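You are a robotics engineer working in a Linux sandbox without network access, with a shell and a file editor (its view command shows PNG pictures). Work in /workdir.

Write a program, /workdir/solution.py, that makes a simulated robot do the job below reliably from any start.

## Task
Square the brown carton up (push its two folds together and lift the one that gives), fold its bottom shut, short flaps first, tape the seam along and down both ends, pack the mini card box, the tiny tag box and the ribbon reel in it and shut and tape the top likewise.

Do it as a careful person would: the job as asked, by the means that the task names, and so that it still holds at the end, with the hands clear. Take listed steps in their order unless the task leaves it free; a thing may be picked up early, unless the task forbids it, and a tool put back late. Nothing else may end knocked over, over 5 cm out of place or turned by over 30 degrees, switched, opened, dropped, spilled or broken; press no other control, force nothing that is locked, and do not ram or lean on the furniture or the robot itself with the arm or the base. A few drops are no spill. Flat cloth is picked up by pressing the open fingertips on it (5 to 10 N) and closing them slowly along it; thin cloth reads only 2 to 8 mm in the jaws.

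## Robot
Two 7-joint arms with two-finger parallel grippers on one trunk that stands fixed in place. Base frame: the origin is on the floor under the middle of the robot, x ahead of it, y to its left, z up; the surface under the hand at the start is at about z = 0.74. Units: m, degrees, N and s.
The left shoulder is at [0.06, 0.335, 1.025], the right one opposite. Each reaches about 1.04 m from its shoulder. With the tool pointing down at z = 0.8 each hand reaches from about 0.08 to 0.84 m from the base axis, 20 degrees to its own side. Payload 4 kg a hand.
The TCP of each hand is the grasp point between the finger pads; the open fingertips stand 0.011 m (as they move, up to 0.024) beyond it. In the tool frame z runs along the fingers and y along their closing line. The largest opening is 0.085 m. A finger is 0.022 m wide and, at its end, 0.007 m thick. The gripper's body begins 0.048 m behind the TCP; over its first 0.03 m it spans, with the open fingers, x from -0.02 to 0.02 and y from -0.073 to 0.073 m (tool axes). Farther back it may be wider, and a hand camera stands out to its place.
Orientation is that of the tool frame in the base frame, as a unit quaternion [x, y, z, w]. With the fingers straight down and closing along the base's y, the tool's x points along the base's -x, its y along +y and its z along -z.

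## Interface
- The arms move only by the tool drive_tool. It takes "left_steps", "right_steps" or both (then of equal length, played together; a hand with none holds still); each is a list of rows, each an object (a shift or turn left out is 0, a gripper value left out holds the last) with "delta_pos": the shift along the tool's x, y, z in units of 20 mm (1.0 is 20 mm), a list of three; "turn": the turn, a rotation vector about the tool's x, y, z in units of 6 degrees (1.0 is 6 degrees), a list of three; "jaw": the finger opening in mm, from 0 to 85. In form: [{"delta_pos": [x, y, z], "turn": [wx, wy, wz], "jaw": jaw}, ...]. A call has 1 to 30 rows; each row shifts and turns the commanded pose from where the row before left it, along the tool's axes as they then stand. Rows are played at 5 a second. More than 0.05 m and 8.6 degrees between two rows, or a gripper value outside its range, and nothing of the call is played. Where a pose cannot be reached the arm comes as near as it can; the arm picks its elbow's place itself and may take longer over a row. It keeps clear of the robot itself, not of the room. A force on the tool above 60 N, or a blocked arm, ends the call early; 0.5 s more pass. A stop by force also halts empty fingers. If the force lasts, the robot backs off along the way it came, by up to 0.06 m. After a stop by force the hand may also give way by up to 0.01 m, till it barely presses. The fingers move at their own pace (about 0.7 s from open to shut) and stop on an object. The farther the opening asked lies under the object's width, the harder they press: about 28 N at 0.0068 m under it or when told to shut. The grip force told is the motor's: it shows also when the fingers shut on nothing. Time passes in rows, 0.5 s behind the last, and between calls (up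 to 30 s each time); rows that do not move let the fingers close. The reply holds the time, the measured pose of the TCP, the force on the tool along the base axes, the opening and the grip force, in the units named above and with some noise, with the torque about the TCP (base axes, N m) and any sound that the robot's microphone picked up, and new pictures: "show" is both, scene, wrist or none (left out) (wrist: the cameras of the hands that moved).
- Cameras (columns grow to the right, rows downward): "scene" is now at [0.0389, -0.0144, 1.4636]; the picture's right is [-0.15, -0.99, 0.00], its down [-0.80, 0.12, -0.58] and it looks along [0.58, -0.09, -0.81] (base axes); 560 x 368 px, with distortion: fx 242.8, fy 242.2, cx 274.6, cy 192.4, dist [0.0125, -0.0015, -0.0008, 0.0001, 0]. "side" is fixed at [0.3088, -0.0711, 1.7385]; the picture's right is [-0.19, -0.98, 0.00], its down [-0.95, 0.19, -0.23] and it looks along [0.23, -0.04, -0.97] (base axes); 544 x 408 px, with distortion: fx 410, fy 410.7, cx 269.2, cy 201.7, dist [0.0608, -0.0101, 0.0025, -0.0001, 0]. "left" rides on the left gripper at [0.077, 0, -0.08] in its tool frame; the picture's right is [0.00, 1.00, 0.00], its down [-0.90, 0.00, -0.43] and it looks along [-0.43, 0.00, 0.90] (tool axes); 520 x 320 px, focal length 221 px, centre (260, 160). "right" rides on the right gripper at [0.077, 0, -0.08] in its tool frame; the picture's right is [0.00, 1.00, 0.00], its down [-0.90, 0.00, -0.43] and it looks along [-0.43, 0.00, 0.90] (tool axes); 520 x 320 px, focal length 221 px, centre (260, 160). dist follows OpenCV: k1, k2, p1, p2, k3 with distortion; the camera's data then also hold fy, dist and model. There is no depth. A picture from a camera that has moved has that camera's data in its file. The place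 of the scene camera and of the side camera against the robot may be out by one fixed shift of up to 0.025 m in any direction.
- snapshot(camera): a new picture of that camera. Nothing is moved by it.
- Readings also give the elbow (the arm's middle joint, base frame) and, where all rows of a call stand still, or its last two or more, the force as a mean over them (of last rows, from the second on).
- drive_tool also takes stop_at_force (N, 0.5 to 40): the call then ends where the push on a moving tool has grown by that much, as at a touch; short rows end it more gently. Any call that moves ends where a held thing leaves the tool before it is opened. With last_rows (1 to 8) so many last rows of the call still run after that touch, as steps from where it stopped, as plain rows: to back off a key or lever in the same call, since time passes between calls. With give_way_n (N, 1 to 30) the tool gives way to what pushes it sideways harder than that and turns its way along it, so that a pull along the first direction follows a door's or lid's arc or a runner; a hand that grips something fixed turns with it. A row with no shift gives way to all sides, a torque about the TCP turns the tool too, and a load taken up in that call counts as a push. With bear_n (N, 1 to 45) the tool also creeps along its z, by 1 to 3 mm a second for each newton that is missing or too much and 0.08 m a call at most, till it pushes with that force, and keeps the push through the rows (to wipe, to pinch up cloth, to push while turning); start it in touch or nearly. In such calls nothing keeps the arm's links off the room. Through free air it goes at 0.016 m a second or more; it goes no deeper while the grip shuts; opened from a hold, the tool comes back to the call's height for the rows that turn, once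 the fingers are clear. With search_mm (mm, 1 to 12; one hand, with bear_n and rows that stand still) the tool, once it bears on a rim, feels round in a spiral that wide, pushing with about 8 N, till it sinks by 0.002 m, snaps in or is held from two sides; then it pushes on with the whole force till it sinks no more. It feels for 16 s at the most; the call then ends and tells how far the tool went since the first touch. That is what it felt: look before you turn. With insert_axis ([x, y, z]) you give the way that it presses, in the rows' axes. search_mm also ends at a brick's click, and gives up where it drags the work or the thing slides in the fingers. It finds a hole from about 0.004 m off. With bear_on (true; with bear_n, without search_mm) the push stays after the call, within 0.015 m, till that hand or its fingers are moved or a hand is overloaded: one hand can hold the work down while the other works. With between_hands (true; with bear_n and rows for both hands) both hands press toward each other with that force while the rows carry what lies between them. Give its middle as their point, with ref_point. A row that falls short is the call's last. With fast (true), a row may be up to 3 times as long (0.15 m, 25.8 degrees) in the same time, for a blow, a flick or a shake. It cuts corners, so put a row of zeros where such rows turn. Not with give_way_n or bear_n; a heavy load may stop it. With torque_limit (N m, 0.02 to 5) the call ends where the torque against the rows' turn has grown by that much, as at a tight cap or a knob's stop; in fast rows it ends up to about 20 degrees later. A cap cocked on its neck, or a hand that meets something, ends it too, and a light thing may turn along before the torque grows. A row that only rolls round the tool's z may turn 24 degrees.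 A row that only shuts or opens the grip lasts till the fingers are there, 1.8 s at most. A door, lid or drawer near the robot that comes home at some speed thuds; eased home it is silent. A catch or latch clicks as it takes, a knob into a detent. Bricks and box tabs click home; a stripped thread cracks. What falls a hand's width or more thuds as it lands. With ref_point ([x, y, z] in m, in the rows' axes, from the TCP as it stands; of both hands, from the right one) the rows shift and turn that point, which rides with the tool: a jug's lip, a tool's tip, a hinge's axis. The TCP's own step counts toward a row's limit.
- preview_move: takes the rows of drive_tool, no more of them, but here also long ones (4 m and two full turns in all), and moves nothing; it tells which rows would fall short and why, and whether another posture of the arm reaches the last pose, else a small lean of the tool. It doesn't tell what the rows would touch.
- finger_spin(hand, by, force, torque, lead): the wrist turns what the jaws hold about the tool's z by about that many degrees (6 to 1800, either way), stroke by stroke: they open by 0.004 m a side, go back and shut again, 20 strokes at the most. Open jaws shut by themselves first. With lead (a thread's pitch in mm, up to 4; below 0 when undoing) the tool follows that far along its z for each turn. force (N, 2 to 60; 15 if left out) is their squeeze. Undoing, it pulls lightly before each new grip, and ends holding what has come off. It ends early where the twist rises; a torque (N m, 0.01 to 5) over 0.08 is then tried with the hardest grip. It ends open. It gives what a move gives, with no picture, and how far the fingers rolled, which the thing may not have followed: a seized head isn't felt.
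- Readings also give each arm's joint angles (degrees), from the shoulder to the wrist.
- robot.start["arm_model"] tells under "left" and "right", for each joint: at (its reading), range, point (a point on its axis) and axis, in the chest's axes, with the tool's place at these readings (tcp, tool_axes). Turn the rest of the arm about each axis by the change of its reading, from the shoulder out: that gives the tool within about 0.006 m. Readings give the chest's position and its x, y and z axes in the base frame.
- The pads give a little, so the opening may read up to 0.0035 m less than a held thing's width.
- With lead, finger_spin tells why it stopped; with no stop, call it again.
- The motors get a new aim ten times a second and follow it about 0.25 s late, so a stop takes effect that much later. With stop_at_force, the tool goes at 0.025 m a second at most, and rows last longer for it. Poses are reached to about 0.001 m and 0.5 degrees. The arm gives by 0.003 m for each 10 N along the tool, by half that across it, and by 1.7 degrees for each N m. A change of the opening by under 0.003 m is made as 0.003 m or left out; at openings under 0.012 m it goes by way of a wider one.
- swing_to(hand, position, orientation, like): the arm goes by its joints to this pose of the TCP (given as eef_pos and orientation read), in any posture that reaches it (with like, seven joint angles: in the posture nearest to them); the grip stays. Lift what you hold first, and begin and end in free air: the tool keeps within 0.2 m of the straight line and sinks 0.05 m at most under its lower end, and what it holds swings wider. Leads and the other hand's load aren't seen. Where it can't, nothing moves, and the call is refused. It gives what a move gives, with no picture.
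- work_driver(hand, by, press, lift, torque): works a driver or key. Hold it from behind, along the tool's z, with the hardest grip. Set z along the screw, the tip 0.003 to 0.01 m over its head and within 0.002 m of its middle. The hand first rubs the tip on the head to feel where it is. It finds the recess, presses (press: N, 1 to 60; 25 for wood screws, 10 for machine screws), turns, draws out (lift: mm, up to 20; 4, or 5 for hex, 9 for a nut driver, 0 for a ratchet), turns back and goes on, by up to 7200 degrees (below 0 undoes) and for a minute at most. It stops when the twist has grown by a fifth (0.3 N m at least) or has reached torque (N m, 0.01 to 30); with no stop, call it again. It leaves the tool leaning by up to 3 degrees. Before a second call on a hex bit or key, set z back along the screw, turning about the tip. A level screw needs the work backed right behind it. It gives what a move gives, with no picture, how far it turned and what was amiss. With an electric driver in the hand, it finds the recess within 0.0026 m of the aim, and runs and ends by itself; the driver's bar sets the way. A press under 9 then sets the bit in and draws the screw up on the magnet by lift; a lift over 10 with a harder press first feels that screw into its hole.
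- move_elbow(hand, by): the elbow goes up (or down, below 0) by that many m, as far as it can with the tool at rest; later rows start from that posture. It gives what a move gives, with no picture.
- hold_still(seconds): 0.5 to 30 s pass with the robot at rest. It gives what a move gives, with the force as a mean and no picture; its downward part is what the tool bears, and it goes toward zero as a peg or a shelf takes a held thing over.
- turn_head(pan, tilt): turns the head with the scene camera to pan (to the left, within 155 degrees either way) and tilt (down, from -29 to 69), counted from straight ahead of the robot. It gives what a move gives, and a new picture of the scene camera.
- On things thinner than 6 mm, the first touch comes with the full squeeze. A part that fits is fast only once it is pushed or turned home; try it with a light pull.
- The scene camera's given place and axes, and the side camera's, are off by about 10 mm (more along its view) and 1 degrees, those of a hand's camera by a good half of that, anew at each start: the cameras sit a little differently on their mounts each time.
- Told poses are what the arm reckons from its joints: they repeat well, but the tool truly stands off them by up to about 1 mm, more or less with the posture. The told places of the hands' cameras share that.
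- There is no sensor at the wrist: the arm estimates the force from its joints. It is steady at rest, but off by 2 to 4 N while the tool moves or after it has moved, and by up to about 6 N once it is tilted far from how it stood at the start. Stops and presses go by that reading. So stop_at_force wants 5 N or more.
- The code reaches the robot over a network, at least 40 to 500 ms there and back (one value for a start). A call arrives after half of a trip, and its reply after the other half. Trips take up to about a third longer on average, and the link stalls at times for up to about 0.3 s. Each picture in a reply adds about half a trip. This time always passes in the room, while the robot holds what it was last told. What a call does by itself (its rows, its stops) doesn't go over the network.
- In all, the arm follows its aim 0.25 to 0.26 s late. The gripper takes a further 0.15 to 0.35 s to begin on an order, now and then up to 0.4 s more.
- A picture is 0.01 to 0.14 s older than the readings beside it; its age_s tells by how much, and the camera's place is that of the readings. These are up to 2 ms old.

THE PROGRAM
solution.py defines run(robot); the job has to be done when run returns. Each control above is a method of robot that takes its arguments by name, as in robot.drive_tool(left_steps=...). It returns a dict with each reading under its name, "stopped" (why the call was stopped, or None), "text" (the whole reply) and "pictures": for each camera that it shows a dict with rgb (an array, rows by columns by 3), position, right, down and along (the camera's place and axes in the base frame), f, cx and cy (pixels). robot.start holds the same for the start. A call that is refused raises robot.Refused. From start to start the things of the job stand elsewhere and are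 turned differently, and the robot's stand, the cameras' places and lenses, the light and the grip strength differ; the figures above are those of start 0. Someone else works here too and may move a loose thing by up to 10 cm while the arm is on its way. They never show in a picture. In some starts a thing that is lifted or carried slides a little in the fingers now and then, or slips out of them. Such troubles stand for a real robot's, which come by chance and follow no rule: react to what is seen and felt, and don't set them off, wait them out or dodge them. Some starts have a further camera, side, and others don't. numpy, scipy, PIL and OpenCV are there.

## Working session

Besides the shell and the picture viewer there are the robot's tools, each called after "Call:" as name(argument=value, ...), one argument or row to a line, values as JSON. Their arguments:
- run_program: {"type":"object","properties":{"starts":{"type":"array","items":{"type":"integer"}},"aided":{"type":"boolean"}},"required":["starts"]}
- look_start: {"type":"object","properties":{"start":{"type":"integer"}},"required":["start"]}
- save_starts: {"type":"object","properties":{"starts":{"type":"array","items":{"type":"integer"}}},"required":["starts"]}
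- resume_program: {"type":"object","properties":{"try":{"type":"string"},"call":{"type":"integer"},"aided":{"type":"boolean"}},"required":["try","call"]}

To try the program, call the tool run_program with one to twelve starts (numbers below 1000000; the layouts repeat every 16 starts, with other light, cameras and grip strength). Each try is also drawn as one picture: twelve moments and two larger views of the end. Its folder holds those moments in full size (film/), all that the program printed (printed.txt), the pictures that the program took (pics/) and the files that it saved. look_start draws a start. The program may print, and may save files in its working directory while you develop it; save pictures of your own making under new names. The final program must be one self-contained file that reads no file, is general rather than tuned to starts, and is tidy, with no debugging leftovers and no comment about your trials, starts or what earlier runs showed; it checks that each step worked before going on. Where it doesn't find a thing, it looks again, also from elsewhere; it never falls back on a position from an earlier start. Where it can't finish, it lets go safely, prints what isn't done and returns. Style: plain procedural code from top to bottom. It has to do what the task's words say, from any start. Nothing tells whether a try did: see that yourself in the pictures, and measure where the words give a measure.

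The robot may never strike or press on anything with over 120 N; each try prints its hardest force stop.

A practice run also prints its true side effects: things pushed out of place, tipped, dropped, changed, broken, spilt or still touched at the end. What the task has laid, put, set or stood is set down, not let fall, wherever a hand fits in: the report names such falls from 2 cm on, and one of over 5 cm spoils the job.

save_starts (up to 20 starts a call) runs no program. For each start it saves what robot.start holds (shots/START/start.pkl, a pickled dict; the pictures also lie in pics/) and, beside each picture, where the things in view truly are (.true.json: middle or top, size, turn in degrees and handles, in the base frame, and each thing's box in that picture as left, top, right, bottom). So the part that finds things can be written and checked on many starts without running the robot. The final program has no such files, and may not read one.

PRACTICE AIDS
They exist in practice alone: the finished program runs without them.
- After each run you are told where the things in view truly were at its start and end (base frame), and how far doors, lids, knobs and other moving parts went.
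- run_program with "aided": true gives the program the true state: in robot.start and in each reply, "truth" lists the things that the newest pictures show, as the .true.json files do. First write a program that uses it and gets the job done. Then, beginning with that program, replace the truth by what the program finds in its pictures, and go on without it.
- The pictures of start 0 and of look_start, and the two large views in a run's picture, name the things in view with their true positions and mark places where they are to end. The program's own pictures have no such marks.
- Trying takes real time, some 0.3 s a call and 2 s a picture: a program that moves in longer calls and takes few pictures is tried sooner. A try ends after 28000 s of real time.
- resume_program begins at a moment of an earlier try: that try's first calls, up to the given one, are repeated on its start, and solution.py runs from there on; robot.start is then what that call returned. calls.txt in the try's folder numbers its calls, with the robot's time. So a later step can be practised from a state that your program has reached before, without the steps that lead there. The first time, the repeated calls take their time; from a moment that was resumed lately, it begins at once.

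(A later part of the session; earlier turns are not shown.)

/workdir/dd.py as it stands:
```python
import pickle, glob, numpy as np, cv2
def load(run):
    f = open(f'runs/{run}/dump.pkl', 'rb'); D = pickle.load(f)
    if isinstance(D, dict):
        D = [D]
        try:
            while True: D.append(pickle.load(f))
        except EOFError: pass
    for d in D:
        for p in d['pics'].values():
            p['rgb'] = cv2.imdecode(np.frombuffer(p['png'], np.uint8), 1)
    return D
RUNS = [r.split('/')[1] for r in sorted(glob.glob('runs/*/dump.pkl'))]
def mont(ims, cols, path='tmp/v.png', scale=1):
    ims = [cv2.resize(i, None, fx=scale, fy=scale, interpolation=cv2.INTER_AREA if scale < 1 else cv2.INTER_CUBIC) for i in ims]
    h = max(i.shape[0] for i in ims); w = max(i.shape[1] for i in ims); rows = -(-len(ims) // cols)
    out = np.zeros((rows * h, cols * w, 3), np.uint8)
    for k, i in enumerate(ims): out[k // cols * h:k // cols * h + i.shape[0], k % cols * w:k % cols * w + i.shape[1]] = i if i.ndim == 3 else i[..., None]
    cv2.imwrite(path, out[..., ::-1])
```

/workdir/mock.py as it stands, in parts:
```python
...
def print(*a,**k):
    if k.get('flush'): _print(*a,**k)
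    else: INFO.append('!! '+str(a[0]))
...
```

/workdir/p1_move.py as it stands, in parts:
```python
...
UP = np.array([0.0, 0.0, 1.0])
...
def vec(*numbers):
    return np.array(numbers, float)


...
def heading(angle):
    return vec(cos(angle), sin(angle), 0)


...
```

View /workdir/tmp/v.png

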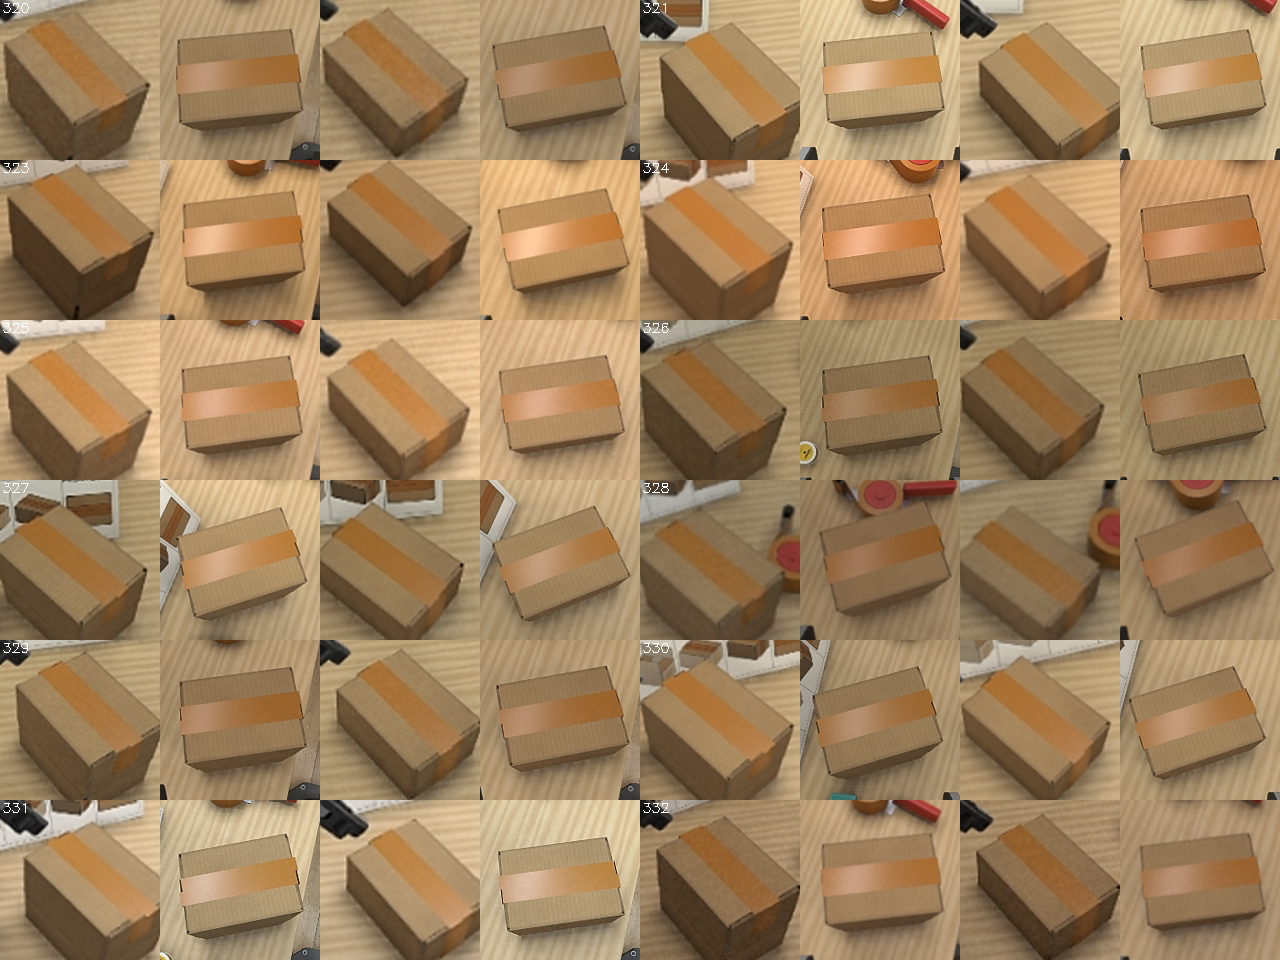

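```bash
cd /workdir && show(){ grep -E "$2" runs/054_start$1/log.txt | sed -E 's/  +/ /g; s/\[ /[/g; s/^>> //' | cut -c1-130; }; echo 331; show 331 '>> ==|!!!|box (inv|upr|lyi)' | awk '{printf "%s | ", $0} END{print ""}' | sed -E 's/ s0\.[0-9]+ d \[[^]]*\] -?[0-9]+//g' | cut -c1-2500; echo 325; show 325 '>> ==|!!!|box lyi|calib' | head -8;  echo 330; show 330 'held|!!!|tape gun' | head -14; echo 332;  show 332 '!!!|tape gun|>> == .*(square|stand)|box lyi'
```

```text
331
== #29 t84 square | #44 t134 box lyi [0.451 -0.247] y-101 a2 []  | #83 t310 box lyi [0.443 -0.298] y-101 a92 []  | == #83 t310 stand_up | #103 t367 box inv [0.495 -0.213] y275 a89 [0 -1 0 0]  | == #103 t367 put_in_place | #115 t392 box inv [0.498 -0.214] y204 a89 [0 0 -2 0]  | == #115 t392 fold_flaps | #128 t446 box inv [0.501 -0.203] y202 a88 [103 79 -2 0]  | #144 t502 box inv [0.498 -0.197] y197 a87 [103 94 -2 -1]  | #163 t567 box inv [0.497 -0.197] y198 a87 [102 92 51 -2]  | #182 t632 box inv [0.498 -0.198] y197 a87 [99 88 49 51]  | == #182 t632 tape_seam | #199 t672 box inv [0.496 -0.212] y204 a87 [95 86 49 51]  | #255 t813 box inv [0.496 -0.214] y206 a87 [90 90 90 90] TAPED  | == #255 t813 return_gun | == #255 t813 turn_over | #281 t898 box upr [0.494 -0.213] y204 a92 [1 0 -2 2]  | == #281 t898 spread_long_flaps | #301 t954 box upr [0.494 -0.212] y204 a93 [1 0 -21 -27]  | == #301 t954 pack mini card box -1 | #327 t1009 box upr [0.493 -0.213] y204 a93 [1 0 -21 -27] m  | == #327 t1009 pack tiny tag box 1 | #350 t1063 box upr [0.493 -0.213] y204 a93 [0 0 -21 -27] mt  | == #350 t1063 pack ribbon reel 0 | #384 t1136 box upr [0.494 -0.204] y205 a93 [1 0 -21 -27] mtr  | == #384 t1136 put_in_place | == #384 t1136 fold_flaps | #399 t1199 box upr [0.496 -0.206] y207 a93 [82 81 -20 -28] mr  | #418 t1269 box upr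 [0.497 -0.207] y207 a91 [87 84 50 -28]  | #439 t1341 box upr [0.498 -0.209] y208 a91 [83 81 47 52]  | == #439 t1341 tape_seam | #457 t1385 box upr [0.497 -0.213] y204 a91 [81 81 47 52]  | #515 t1532 box upr [0.498 -0.214] y203 a92 [90 90 90 90] TAPED  | == #515 t1532 return_gun | 
325
calib m0.85 [0.551 -0.267] y-96.1 sup [0.24 0.25 0.28 0.27 0.23 0.25 0.26 0.28] pads [0.39 0.3 ] 
== #31 t93 square
#47 t150 box lyi [0.513 -0.224] y-93 a2 [] s0.25 d [2 -2] -1 
#86 t340 box lyi [0.513 -0.282] y-93 a92 [] s0.25 d [3 10] -0 
== #86 t340 stand_up
== #107 t403 put_in_place
== #120 t433 fold_flaps
== #173 t633 tape_seam
330
#28 tape gun s0.39 m0.89 [0.402 -0.505] y13 r[0. 0.] 
#160 tape gun s0.38 m0.75 [0.404 -0.505] y13 r[0. 0.] 
#171 held s0.15 None 
!!! #171 tape_seam: the gun has shifted in the fingers
#179 tape gun s0.37 m0.75 [0.405 -0.503] y14 r[0. 0.] 
#186 tape gun s0.37 m0.76 [0.404 -0.503] y14 r[0. 0.] 
#196 held s0.37 [-60. -17. -5.] 32 
#205 held s0.39 [-60. -16. -5.] 32 
#218 held s0.39 [-60. -17. -5.] 31 
#236 tape gun s0.37 m0.74 [0.41 -0.502] y15 r[0. 0.] 
!!! #344 pack: the ribbon reel has been moved
#453 tape gun s0.38 m0.74 [0.41 -0.503] y15 r[0. 0.] 
#463 held s0.39 [-61. -17. -1.] 35 
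#471 held s0.40 [-61. -17. -1.] 35 
332
#22 tape gun s0.34 m0.87 [0.561 -0.458] y343 r[0. 0.] 
== #22 t77 square
#42 t146 box lyi [0.518 -0.154] y-78 a2 [] s0.25 d [8 -1] 4 
#81 t333 box lyi [0.53 -0.208] y-77 a92 [] s0.23 (s0 0.23) d [-2 12] 0 
== #81 t333 stand_up
#166 tape gun s0.39 m0.67 [0.559 -0.46 ] y343 r[0. 0.] 
#216 tape gun s0.39 m0.67 [0.563 -0.46 ] y344 r[0. 0.] 
#403 tape gun s0.40 m0.67 [0.563 -0.46 ] y344 r[0. 0.] 
!!! #424 tape_seam: the tape gun has slipped out of the fingers
#434 tape gun s0.24 m1.00 [0.629 -0.264] y208 r[-91. -21.] 
#439 tape gun s0.31 m0.93 [0.631 -0.264] y209 r[-90. -21.] 
#452 tape gun s0.40 m0.67 [0.564 -0.465] y327 r[0. 0.] 
#503 tape gun s0.39 m0.70 [0.567 -0.458] y344 r[0. 0.] 
```

```bash
cd /workdir && python3 - <<'EOF'
from dd import *
D=[d for d in load('054_start330') if d['tag']=='held']
mont([D[0]['pics']['right']['rgb'],D[1]['pics']['right']['rgb']],2)
EOF
grep -E '^ #1(6[1-9]|7[0-9]) ' runs/054_start330/log.txt | sed -E 's/ q \[.*//; s/  +/ /g; s/\[ /[/g' | cut -c1-150 | head -24; echo; grep -E 'held|!!!|tape gun|STOPPED|thud' runs/054_start324/log.txt | sed -E 's/  +/ /g' | cut -c1-160
```

```text
 #161 t547 take_gun.reach:383 r [0.358 -0.535 0.838] e [1 -1 1] 0.1 F [-2 -1 1] T [0.1 -0.3 0. ] g50.6
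 #162 t548 take_gun.reach.settle:338 r [0.357 -0.534 0.836] e [0 0 -1] 0.0 F [0 0 2] T [0.1 -0.2 0. ] g50.6
 #164 t552 take_gun.grip:1539 r [0.356 -0.533 0.766] e [0 1 -1] 0.1 F [-1 -1 2] T [0.2 -0.2 0. ] g50.6
 #165 t553 take_gun.grip.set_jaws:330 r [0.356 -0.533 0.766] e [0 1 -1] 0.0 F [0 0 2] T [0.1 -0. -0. ] g22.1
 #167 t558 .take_gun:1708 r [0.39 -0.526 0.88 ] e [-1 0 -1] 0.3 F [-2 -2 -6] T [0. -0.1 -0.1] g21.8
 #168 t559 take_gun.set_jaws:330 r [0.39 -0.525 0.879] e [-1 1 -1] 0.3 F [-1 -1 -4] T [0. 0.2 -0. ] g21.8
 #170 t566 .take_gun:1711 r [0.42 -0.48 1.029] e [0 -1 -1] 0.4 F [2 -1 -8] T [0.6 0.3 0.1] g21.8
 #172 t569 .withdraw:1963 r [0.42 -0.48 1.09] e [0 1 0] 0.4 F [1 0 -5] T [0.4 0.2 0.1] g21.8
 #173 t576 withdraw.put_gun_back:1718 r [0.389 -0.524 0.92 ] e [-1 2 -1] 0.6 F [-1 -1 -3] T [0.1 0. 0. ] g21.8
 #174 t580 withdraw.put_gun_back:1719 r [0.356 -0.531 0.77 ] e [0 3 1] 1.4 F [1 0 1] T [0. -0.8 0.1] g21.8
 #175 t583 withdraw.put_gun_back.let_go.set_jaws:330 r [0.356 -0.53 0.77 ] e [-1 4 1] 0.7 F [1 -2 1] T [0.3 -0. -0. ] g49.9
 #177 t585 withdraw.put_gun_back:1721 r [0.355 -0.532 0.887] e [-1 2 0] 0.5 F [0 0 -1] T [0.1 -0. -0.1] g49.9
 #178 t588 withdraw.put_gun_back.find_thing.look_at.reach:383 r [0.412 -0.508 1.059] e [0 1 -1] 0.5 F [0 1 1] T [0. -0.1 0. ] g84.8

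>> #28 tape gun s0.36 m0.87 [ 0.45 -0.506] y23 r[0. 0.] 
>> #173 tape gun s0.38 m0.70 [ 0.449 -0.507] y23 r[0. 0.] 
>> #183 held s0.32 [-61. -17. -4.] 32 
>> STOPPED stopped in row 5 (right hand): the held thing left the tool; the commanded pose is now the measured one
 # TEXT heard: thud
>> !!! #191 tape_seam: the tape gun has slipped out of the fingers
>> #200 tape gun s0.23 m0.99 [ 0.485 -0.37 ] y226 r[-90. -22.] 
>> #205 tape gun s0.36 m0.63 [ 0.485 -0.366] y226 r[-94. -22.] 
>> STOPPED stopped in row 15 (right hand): the force on the tool changed by as much as was asked; the commanded pose now lies on the row's line, as far along as
>> #211 tape gun s0.37 m1.00 [ 0.489 -0.506] y229 r[-98. -22.] 
>> #217 tape gun s0.33 m0.89 [ 0.49 -0.506] y229 r[-96. -23.] 
>> !!! #224 tape_seam: the tape gun has slipped out of the fingers
>> #231 tape gun s0.35 m0.99 [ 0.495 -0.506] y102 r[-95. -22.] 
>> #238 tape gun s0.29 m0.93 [ 0.494 -0.506] y102 r[-91. -21.] 
>> #251 tape gun s0.39 m0.67 [ 0.493 -0.518] y6 r[0. 0.] 
>> #276 held s0.32 [-62. -16. -1.] 36 
>> #285 held s0.37 [-62. -17. -1.] 35 
>> #297 held s0.38 [-62. -17. -1.] 35 
>> #314 tape gun s0.38 m0.69 [ 0.453 -0.507] y23 r[0. 0.] 
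>> !!! #392 pack: the tiny tag box has been moved
>> #512 tape gun s0.37 m0.70 [ 0.453 -0.506] y24 r[0. 0.] 
>> #522 held s0.33 [-61. -16. -4.] 32 
>> #532 held s0.33 [-61. -17. -4.] 32 
>> #544 held s0.33 [-61. -17. -5.] 31 
>> #561 tape gun s0.38 m0.70 [ 0.456 -0.507] y24 r[0. 0.] 
```

View /workdir/tmp/v.png

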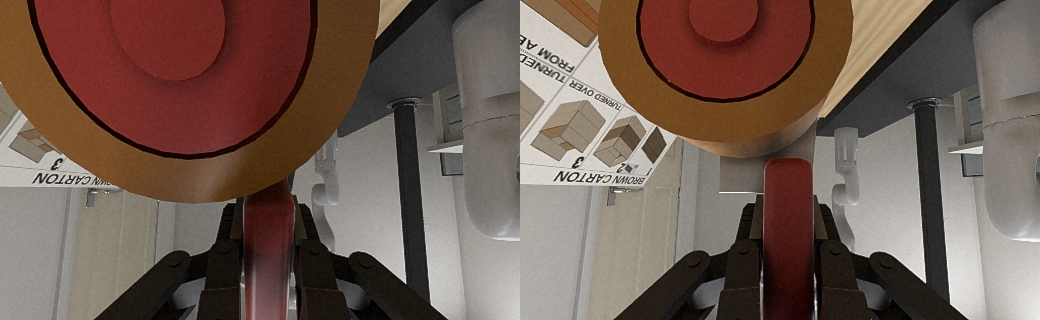

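```bash
cd /workdir && grep -E '^ #(21[89]|22[0-6]|23[9]|24[0-7]|18[4-9]|19[01]) ' runs/054_start324/log.txt | sed -E 's/ q \[.*//; s/  +/ /g; s/\[ /[/g' | cut -c1-150; echo; grep -E '^ #(41[6-9]|42[0-4]|44[0-8]) |thud|STOPPED' runs/054_start332/log.txt | sed -E 's/ q \[.*//; s/  +/ /g; s/\[ /[/g' | cut -c1-150
```

```text
 #184 swing lay_tape.reach:387 left [57. 33. -15. 59. 28. 75. -57.] [58. 33. -13. 58. 26. 75. -56.]
 #185 t621 lay_tape.reach:388 l [0.43 -0.213 1.014] e [0 0 0] 0.3 F [-1 0 1] T [0.3 0.2 0.1] g56.5
 #188 t627 .lay_tape:1776 l [0.43 -0.214 0.922] e [0 -2 9] 0.4 F [-1 2 13] T [0.1 0.3 0. ] g57.2
 #191 t631 .lay_tape:1780 r [0.433 -0.448 1.108] e [-168 -300 -29] 19.0 F [3 -2 3] T [0.1 -0.1 0.3] g0.0
 #218 t722 handy_gun.turn_gun.reach:383 r [0.551 -0.452 0.85 ] e [0 -1 -1] 0.3 F [1 0 -2] T [0.1 0. -0.1] g54.0
 #219 t725 handy_gun.turn_gun.grip:1539 r [0.541 -0.45 0.781] e [0 0 0] 0.3 F [2 -1 -2] T [0.2 0.3 -0.1] g54.0
 #220 t727 handy_gun.turn_gun.grip.set_jaws:330 r [0.541 -0.451 0.781] e [0 0 0] 0.3 F [2 -1 -1] T [0.1 0.3 0. ] g36.0
 #222 t735 handy_gun.turn_gun:1683 r [0.506 -0.581 0.784] e [81 -30 -12] 80.3 F [1 -3 -3] T [0.2 0.1 0. ] g33.8
 #223 t736 handy_gun.turn_gun.let_go.set_jaws:330 r [0.506 -0.581 0.784] e [0 1 0] 0.1 F [1 -2 0] T [0.1 0.2 -0.1] g54.0
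 #225 t741 .withdraw:1963 r [0.503 -0.585 1.015] e [0 -1 1] 0.1 F [3 -3 -2] T [0.4 0.3 -0.1] g54.0
 #226 t745 find_box.find_box.park.reach:383 r [0.359 -0.601 1.09 ] e [-1 -1 0] 0.2 F [2 -1 -4] T [0.1 0.3 -0. ] g54.0
 #239 t785 handy_gun.turn_gun.reach:383 r [0.509 -0.587 0.849] e [-1 -1 0] 0.3 F [1 -4 0] T [0.7 0.2 -0.2] g54.0
 #240 t788 handy_gun.turn_gun.grip:1539 r [0.509 -0.581 0.779] e [0 -1 0] 0.2 F [2 -2 -1] T [0.4 0.2 0. ] g54.0
 #241 t790 handy_gun.turn_gun.grip.set_jaws:330 r [0.509 -0.582 0.779] e [0 -1 0] 0.2 F [2 -2 0] T [0.7 0.2 0.1] g33.5
 #244 t798 handy_gun.turn_gun:1683 r [0.424 -0.552 0.797] e [0 -1 0] 0.1 F [1 -1 0] T [-0.2 0. -0.1] g33.5
 #245 t800 handy_gun.turn_gun.let_go.set_jaws:330 r [0.424 -0.552 0.796] e [-1 -1 -1] 0.3 F [2 -4 -2] T [0.8 -0.1 0.1] g54.0
 #247 t803 handy_gun.turn_gun:1686 r [0.456 -0.596 0.854] e [-1 0 0] 0.3 F [3 -3 1] T [0.5 0. -0. ] g54.0

 #416 t1368 lay_tape.reach:386 l [0.459 -0.07 1.089] e [1 -1 -1] 0.4 F [0 1 2] T [0.1 -0. -0.3] g85.3
 #417 swing lay_tape.reach:387 left [58. 33. -15. 59. 29. 77. -63.] [59. 33. -13. 58. 28. 78. -62.]
 #418 t1377 lay_tape.reach:388 l [0.431 -0.228 0.948] e [0 -1 0] 0.2 F [0 0 0] T [0.3 0.1 -0.1] g56.4
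 #421 t1385 .lay_tape:1776 l [0.432 -0.23 0.857] e [1 -2 10] 0.6 F [1 2 15] T [0.4 0.2 -0.2] g54.5
 #424 t1392 .lay_tape:1780 r [0.491 -0.306 1.077] e [-102 -162 7] 11.1 F [1 0 -1] T [0.1 0.1 -0.1] g0.0
>> STOPPED stopped in row 11 (right hand): the held thing left the tool; the commanded pose is now the measured one
 #440 t1453 handy_gun.turn_gun.reach:383 r [0.703 -0.223 0.849] e [1 1 1] 0.2 F [0 0 0] T [-0.1 -0.2 -0.1] g54.0
 #441 t1457 handy_gun.turn_gun.grip:1539 r [0.698 -0.226 0.778] e [0 1 0] 0.2 F [0 1 0] T [0.1 -0. 0.2] g54.0
 #442 t1459 handy_gun.turn_gun.grip.set_jaws:330 r [0.698 -0.226 0.778] e [0 1 0] 0.1 F [0 0 1] T [-0.1 0.2 0.1] g33.5
 #445 t1472 handy_gun.turn_gun:1683 r [0.486 -0.45 0.798] e [0 0 1] 0.6 F [-1 2 0] T [-0.1 0.2 0.1] g33.5
 #446 t1473 handy_gun.turn_gun.let_go.set_jaws:330 r [0.487 -0.449 0.796] e [0 1 -1] 0.2 F [-2 1 -4] T [0.3 0.1 0. ] g54.5
 #448 t1477 handy_gun.turn_gun:1686 r [0.483 -0.505 0.854] e [0 1 0] 0.3 F [1 2 -2] T [-0. 0.1 0. ] g54.0
```

```bash
cd /workdir && grep -l 'left the tool' runs/*/log.txt | while read f; do grep -B1 'STOPPED.*left the tool' $f | grep -v STOPPED | grep '^ #' | sed -E 's/ e \[.*//; s/  +/ /g' | sed "s|^|$(dirname $f | cut -d/ -f2) |" ; done | cut -c1-120 | tail -30; cat devdrop.py
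```

```text
050_start15  #294 t936 .take_gun:1503 r [ 0.431 -0.456 1.099]
050_start2  #271 t830 .lay_tape:1594 r [ 0.419 -0.44 1.12 ]
052_start0  #184 t618 handy_gun.relay_gun:1611 r [ 0.686 -0.563 1.009]
052_start6  #235 t776 return_gun.handy_gun.relay_gun:1613 r [ 0.583 -0.558 0.992]
052_start9  #228 t799 return_gun.handy_gun.relay_gun:1610 r [ 0.392 -0.356 1.058]
053_start3  #465 t1336 pack.reach:380 l [ 0.52 -0.12 0.959]
053_start6  #255 t845 .lay_tape:1763 r [ 0.456 -0.39 1.131]
053_start9  #416 t1399 pack.reach:380 l [ 0.432 -0.004 0.967]
054_start324  #191 t631 .lay_tape:1780 r [ 0.433 -0.448 1.108]
054_start332  #424 t1392 .lay_tape:1780 r [ 0.491 -0.306 1.077]


# ================= dev: forced drops
LAYOUTS = [[0.538, -0.52], [0.539, -0.456], [0.462, -0.389], [0.511, -0.479], [0.448, -0.507], [0.552, -0.499], [0.612, -0.534], [0.411, -0.478], [0.497, -0.329], [0.559, -0.508], [0.402, -0.506], [0.571, -0.515], [0.557, -0.462], [0.534, -0.513], [0.51, -0.546], [0.485, -0.491]]

_go2 = go; TODO = []
def layout(): return int(np.argmin(np.linalg.norm(np.array(LAYOUTS) - FIRST[0][:2], axis=1)))
FIRST = []
def go(ways, **kw):
    hand = list(ways)[0]
    if not FIRST: FIRST.append(vec(*TRUTH['red tape gun']['centre'])); TODO.extend(PLAN.get(layout(), [])); print('>> layout', layout(), TODO)
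    long = np.linalg.norm(ways[hand][-1][0] - aimed(hand)[0]) > 0.08
    if len(ways) == 1 and hand in state['loads'] and long and kw.get('step', .04) >= .025 and 'withdraw' not in _where():
        w = _where()
        kind = ('leave' if 'take_gun' in w else 'back' if 'put_gun_back' in w else ('return' if kw.get('turn') == 6 else 'go') if 'lay_tape' in w
                else state['loads'][hand][0].split()[0] if 'pack' in w else '')
        hit = [t for t in TODO if t[0] == kind and (hand == 'left' or t == TODO[0])]
        if hit:
            TODO.remove(hit[0]); share = hit[0][1]
            way = ways[hand]
            rows = [between(a, b, (i + 1) / n) for a, b in zip([aimed(hand)] + way, way) for n in [rows_needed(a, b, kw.get('step', .04), kw.get('turn', 8))] for i in range(n)]
            n = max(1, int(share * len(rows))); name = state['loads'].pop(hand)[0]
            _go2({hand: rows[:n] + [(*r[:2], 85 if hand == 'left' else 45) for r in (rows + rows[-1:] * 2)[n:n + 2]]}, **kw)
            wait(1.5); snapshot('scene'); snapshot(hand); flush('drop')
            t = TRUTH['red tape gun' if name == GUN else name]
            print('>> DROP #%d' % state['calls'], kind, share, aimed(hand)[0].round(3), '->', t['centre'], 'y%.0f t%.0f' % (t['yaw'], t.get('tilt', 0)))
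            save_state()
            raise Trouble('forced drop')
    return _go2(ways, **kw)
_pack_things = pack_things
def pack_things():
    _pack_things()
    if PLAN.get(layout()): raise Trouble('end of the test')
_turn_gun = turn_gun
def turn_gun(gun, box):
    save_state(); print('>> #%d turn_gun' % state['calls'], gun['centre'][:2].round(3), round(gun['yaw']), np.round(gun['rest']))
    r = _turn_gun(gun, box); g = state['things'][GUN]; print('>> turned', r, g['centre'][:2].round(3), round(g['yaw'])); return r
PLAN = {0: [('leave', .5), ('back', .6), ('mini', .45)], 1: [('leave', .9), ('back', .3), ('tiny', .5)], 3: [('go', .25), ('back', .8), ('ribbon', .5)],
        4: [('leave', .3), ('go', .1), ('mini', .65)], 5: [('leave', .7), ('return', .7), ('tiny', .3)], 6: [('leave', .15), ('return', .9), ('ribbon', .35)],
        7: [('go', .4), ('back', .45), ('tiny', .7)], 8: [('leave', .6), ('back', .1), ('mini', .2)], 9: [('leave', .8), ('back', .55), ('ribbon', .65)]}
```

```bash
cd /workdir && for f in runs/054_start*/log.txt; do grep -B1 'heard.*snap' $f | grep -v TEXT | grep 'lay_tape' | sed -E 's/ +/ /g' | awk '{printf "%s ", $1}'; echo -n " | "; n=$(grep -n 'if heard("snap")' solution.py | cut -d: -f1); grep -c "lay_tape:$((n-1)) " $f | tr '\n' ' '; grep '>> press' $f | awk '{printf "%s ", $3}'; echo; done; grep -h 'heard' runs/054_start320/log.txt | sort | uniq -c; python3 -m pyflakes solution.py 2>&1 | head -3; cat p1_move.py p2a.py p2b.py p3_job.py | awk '{print length}' | sort -n | awk '{a[NR]=$1} END{print a[NR], a[NR-10], a[NR-30], a[NR-60], a[NR-120]}'
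```

```text
#188 #408 #422 #424  | 4 5.0 5.0 5.4 5.0 5.8 4.7 5.5 6.0 
#190 #402 #415 #417  | 4 6.1 2.8 4.6 4.9 6.7 5.2 5.9 
#212 #431 #443 #445  | 4 5.7 5.4 5.4 5.6 5.7 6.1 
#303 #535 #548 #550  | 4 6.3 6.4 6.1 6.3 
#214 #483 #496 #498  | 4 6.3 7.5 6.0 7.7 6.6 5.0 5.0 6.4 
#206 #438 #451 #453  | 4 6.7 5.8 5.9 6.4 6.8 
#186 #412 #424 #426  | 4 7.2 5.9 6.8 7.3 6.0 6.7 
#192 #423 #436 #438  | 5 5.6 4.8 5.5 5.2 6.7 5.9 7.1 
#208 #427 #439 #441  | 4 7.8 7.0 5.8 6.4 6.8 5.1 8.0 6.0 
#224 #475 #487 #489  | 4 6.4 8.2 7.0 7.0 6.4 7.0 
#238 #482 #496 #498  | 4 7.1 5.6 7.0 7.7 5.9 5.1 6.2 
#205 #476 #490 #492  | 4 7.2 5.5 4.3 5.3 6.1 6.4 3.5 5.3 5.7 
      7  # TEXT heard: rip
      4  # TEXT heard: rip, rip
      1  # TEXT heard: rip, rip, snap, rip
      1  # TEXT heard: rip, snap, rip, rip
      2  # TEXT heard: snap
python3.13: No module named pyflakes
135 129 123 119 113
```

```bash
cd /workdir && grep -E -A1 '^ #(17[2-9]|18[0-9]|40[6-9]|41[0-9]|42[0-5]) ' runs/054_start320/log.txt | grep -v '^--' | grep -v '>>' | sed -E 's/ q \[.*//; s/ T \[[^]]*\]//; s/  +/ /g; s/\[ /[/g; s/lay_tape//; s/ # TEXT heard:/   =>/' | cut -c1-110 | tr '\n' ';' | sed 's/; #/\n#/g'
```

```text
 #172 t578 .:1785 r [0.598 -0.161 1.095] e [3 -1 0] 1.6 F [3 4 -4] g23.2;   => rip, rip
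#173 t580 .:1791 r [0.577 -0.167 1.118] e [0 1 3] 0.3 F [-1 2 2] g22.0;   => rip
#174 t582 .:1792 r [0.527 -0.187 1.115] e [1 1 3] 0.5 F [0 3 7] g22.0;   => rip
#176 t588 .:1794 l [0.53 -0.118 0.938] e [1 0 -1] 0.4 F [1 0 1] g0.0
#177 t590 .:1795 l [0.53 -0.12 0.922] e [1 -2 10] 1.1 F [-1 0 16] g0.0
#178 t593 .:1796 r [0.437 -0.222 1.115] e [1 1 3] 0.4 F [0 -1 8] g22.0;   => rip, rip
#179 t596 .:1797 l [0.55 -0.17 0.922] e [1 -2 12] 1.1 F [-1 1 15] g0.0
#180 t602 .:1799 r [0.248 -0.297 1.052] e [0 1 -1] 0.3 F [-2 1 -3] g22.0
#182 t605 .:1802 r [0.244 -0.299 1.036] e [0 0 -1] 0.4 F [-1 3 -2] g22.0
#183 t606 .:1803 r [0.26 -0.292 1.036] e [-1 1 -1] 1.0 F [-8 2 -2] g23.2;   => rip
#184 t607 .:1803 r [0.261 -0.291 1.036] e [-1 0 -1] 1.1 F [-8 1 -2] g23.2
#185 t608 .:1803 r [0.262 -0.291 1.036] e [-2 0 0] 1.1 F [-8 1 -2] g23.7
#186 t611 .:1804 r [0.262 -0.291 0.98 ] e [-2 0 -1] 1.1 F [-6 0 0] g23.7;   => rip, rip
#187 t613 .:1807 r [0.283 -0.283 1.002] e [0 1 0] 0.2 F [-4 2 -2] g23.9
#188 t615 .:1807 r [0.302 -0.274 1.02 ] e [-3 0 1] 0.8 F [-9 -2 0] g23.9;   => snap
#189 t617 .:1810 r [0.262 -0.291 1.019] e [-1 1 0] 0.6 F [-1 3 -4] g22.4
#190 t620 .:1811 r [0.51 -0.479 1.029] e [0 1 -1] 0.7 F [-1 3 -2] g22.0
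#406 t1225 .settle:338 r [0.645 -0.133 0.979] e [0 0 0] 0.2 F [-3 1 -2] g22.0
#407 t1227 .:1784 r [0.621 -0.145 0.981] e [2 1 2] 2.3 F [4 5 -4] g22.8;   => rip
#408 t1230 .:1785 r [0.599 -0.157 1.03 ] e [2 0 1] 1.8 F [4 2 -3] g23.2;   => rip, snap, rip, rip
#409 t1233 .:1791 r [0.579 -0.166 1.051] e [0 -1 3] 0.1 F [-1 1 5] g22.0;   => rip
#410 t1235 .:1792 r [0.53 -0.192 1.048] e [0 -1 3] 0.3 F [-1 1 5] g22.0;   => rip
#412 t1242 .:1794 l [0.527 -0.121 0.874] e [0 0 1] 0.2 F [2 0 2] g0.0
#413 t1243 .:1795 l [0.527 -0.12 0.855] e [0 0 10] 0.5 F [-4 3 14] g0.0
#414 t1247 .:1796 r [0.444 -0.233 1.048] e [0 0 2] 0.2 F [-2 2 6] g22.0;   => rip, rip
#415 t1250 .:1797 l [0.552 -0.169 0.855] e [1 -1 11] 0.7 F [-3 4 14] g0.0
#416 t1256 .:1799 r [0.262 -0.324 0.986] e [1 1 -1] 0.4 F [-1 3 -1] g22.0
#418 t1260 .:1802 r [0.259 -0.325 0.97 ] e [1 1 -1] 0.2 F [-2 4 -2] g22.0
#419 t1261 .:1803 r [0.274 -0.318 0.971] e [-1 0 0] 1.3 F [-9 1 -3] g23.7;   => rip
#420 t1262 .:1803 r [0.275 -0.317 0.97 ] e [-2 0 -1] 1.4 F [-9 1 -3] g23.7
#421 t1263 .:1803 r [0.276 -0.316 0.97 ] e [-1 0 -1] 1.4 F [-8 0 -2] g23.9
#422 t1266 .:1804 r [0.276 -0.316 0.914] e [-1 0 -1] 1.1 F [-8 0 -3] g23.9;   => rip, rip, snap, rip
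#423 t1268 .:1807 r [0.297 -0.306 0.936] e [0 0 -1] 0.3 F [-4 1 -3] g23.9
#424 t1269 .:1807 r [0.314 -0.296 0.954] e [-4 0 1] 1.0 F [-10 -2 2] g23.9;   => snap
#425 t1272 .:1810 r [0.276 -0.316 0.953] e [0 0 0] 0.5 F [-1 3 -2] g22.4
```

```bash
cd /workdir; python3 - <<'EOF'
from dd import *
exec(open('vdev.py').read())
best=[]
for r in ('054_start330','054_start327'):
    c=vec(.702,-.2,.873) if r.endswith('330') else vec(.699,-.041,.873); yaw=-85 if r.endswith('330') else -94
    for d in load(r):
        for cam,p in d['pics'].items():
            if cam=='scene': continue
            R=np.array([p['right'],p['down'],p['along']]); P=[c+a*.16*heading(yaw)+b*.12*UP for a in(-1,1) for b in(-1,1)]
            L=np.array([R@(q-np.array(p['position'])) for q in P])
            if (L[:,2]<.05).any(): continue
            uv=L[:,:2]/L[:,2:]*p['f']+(p['cx'],p['cy'])
            inside=((uv>-20)&(uv<(540,340))).all()
            if inside: best.append((cv2.contourArea(np.float32(uv[[0,1,3,2]])),uv,p['rgb']))
best.sort(key=lambda b:-b[0]); print(len(best),[round(b[0]) for b in best[:4]])
ims=[cv2.warpPerspective(b[2],cv2.getPerspectiveTransform(np.float32(b[1]),np.float32([(0,400),(0,0),(540,400),(540,0)])),(540,400),flags=cv2.INTER_CUBIC) for b in best[:2]]
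if ims: mont(ims,2)
EOF
```

```text
2 [6777, 6702]
```

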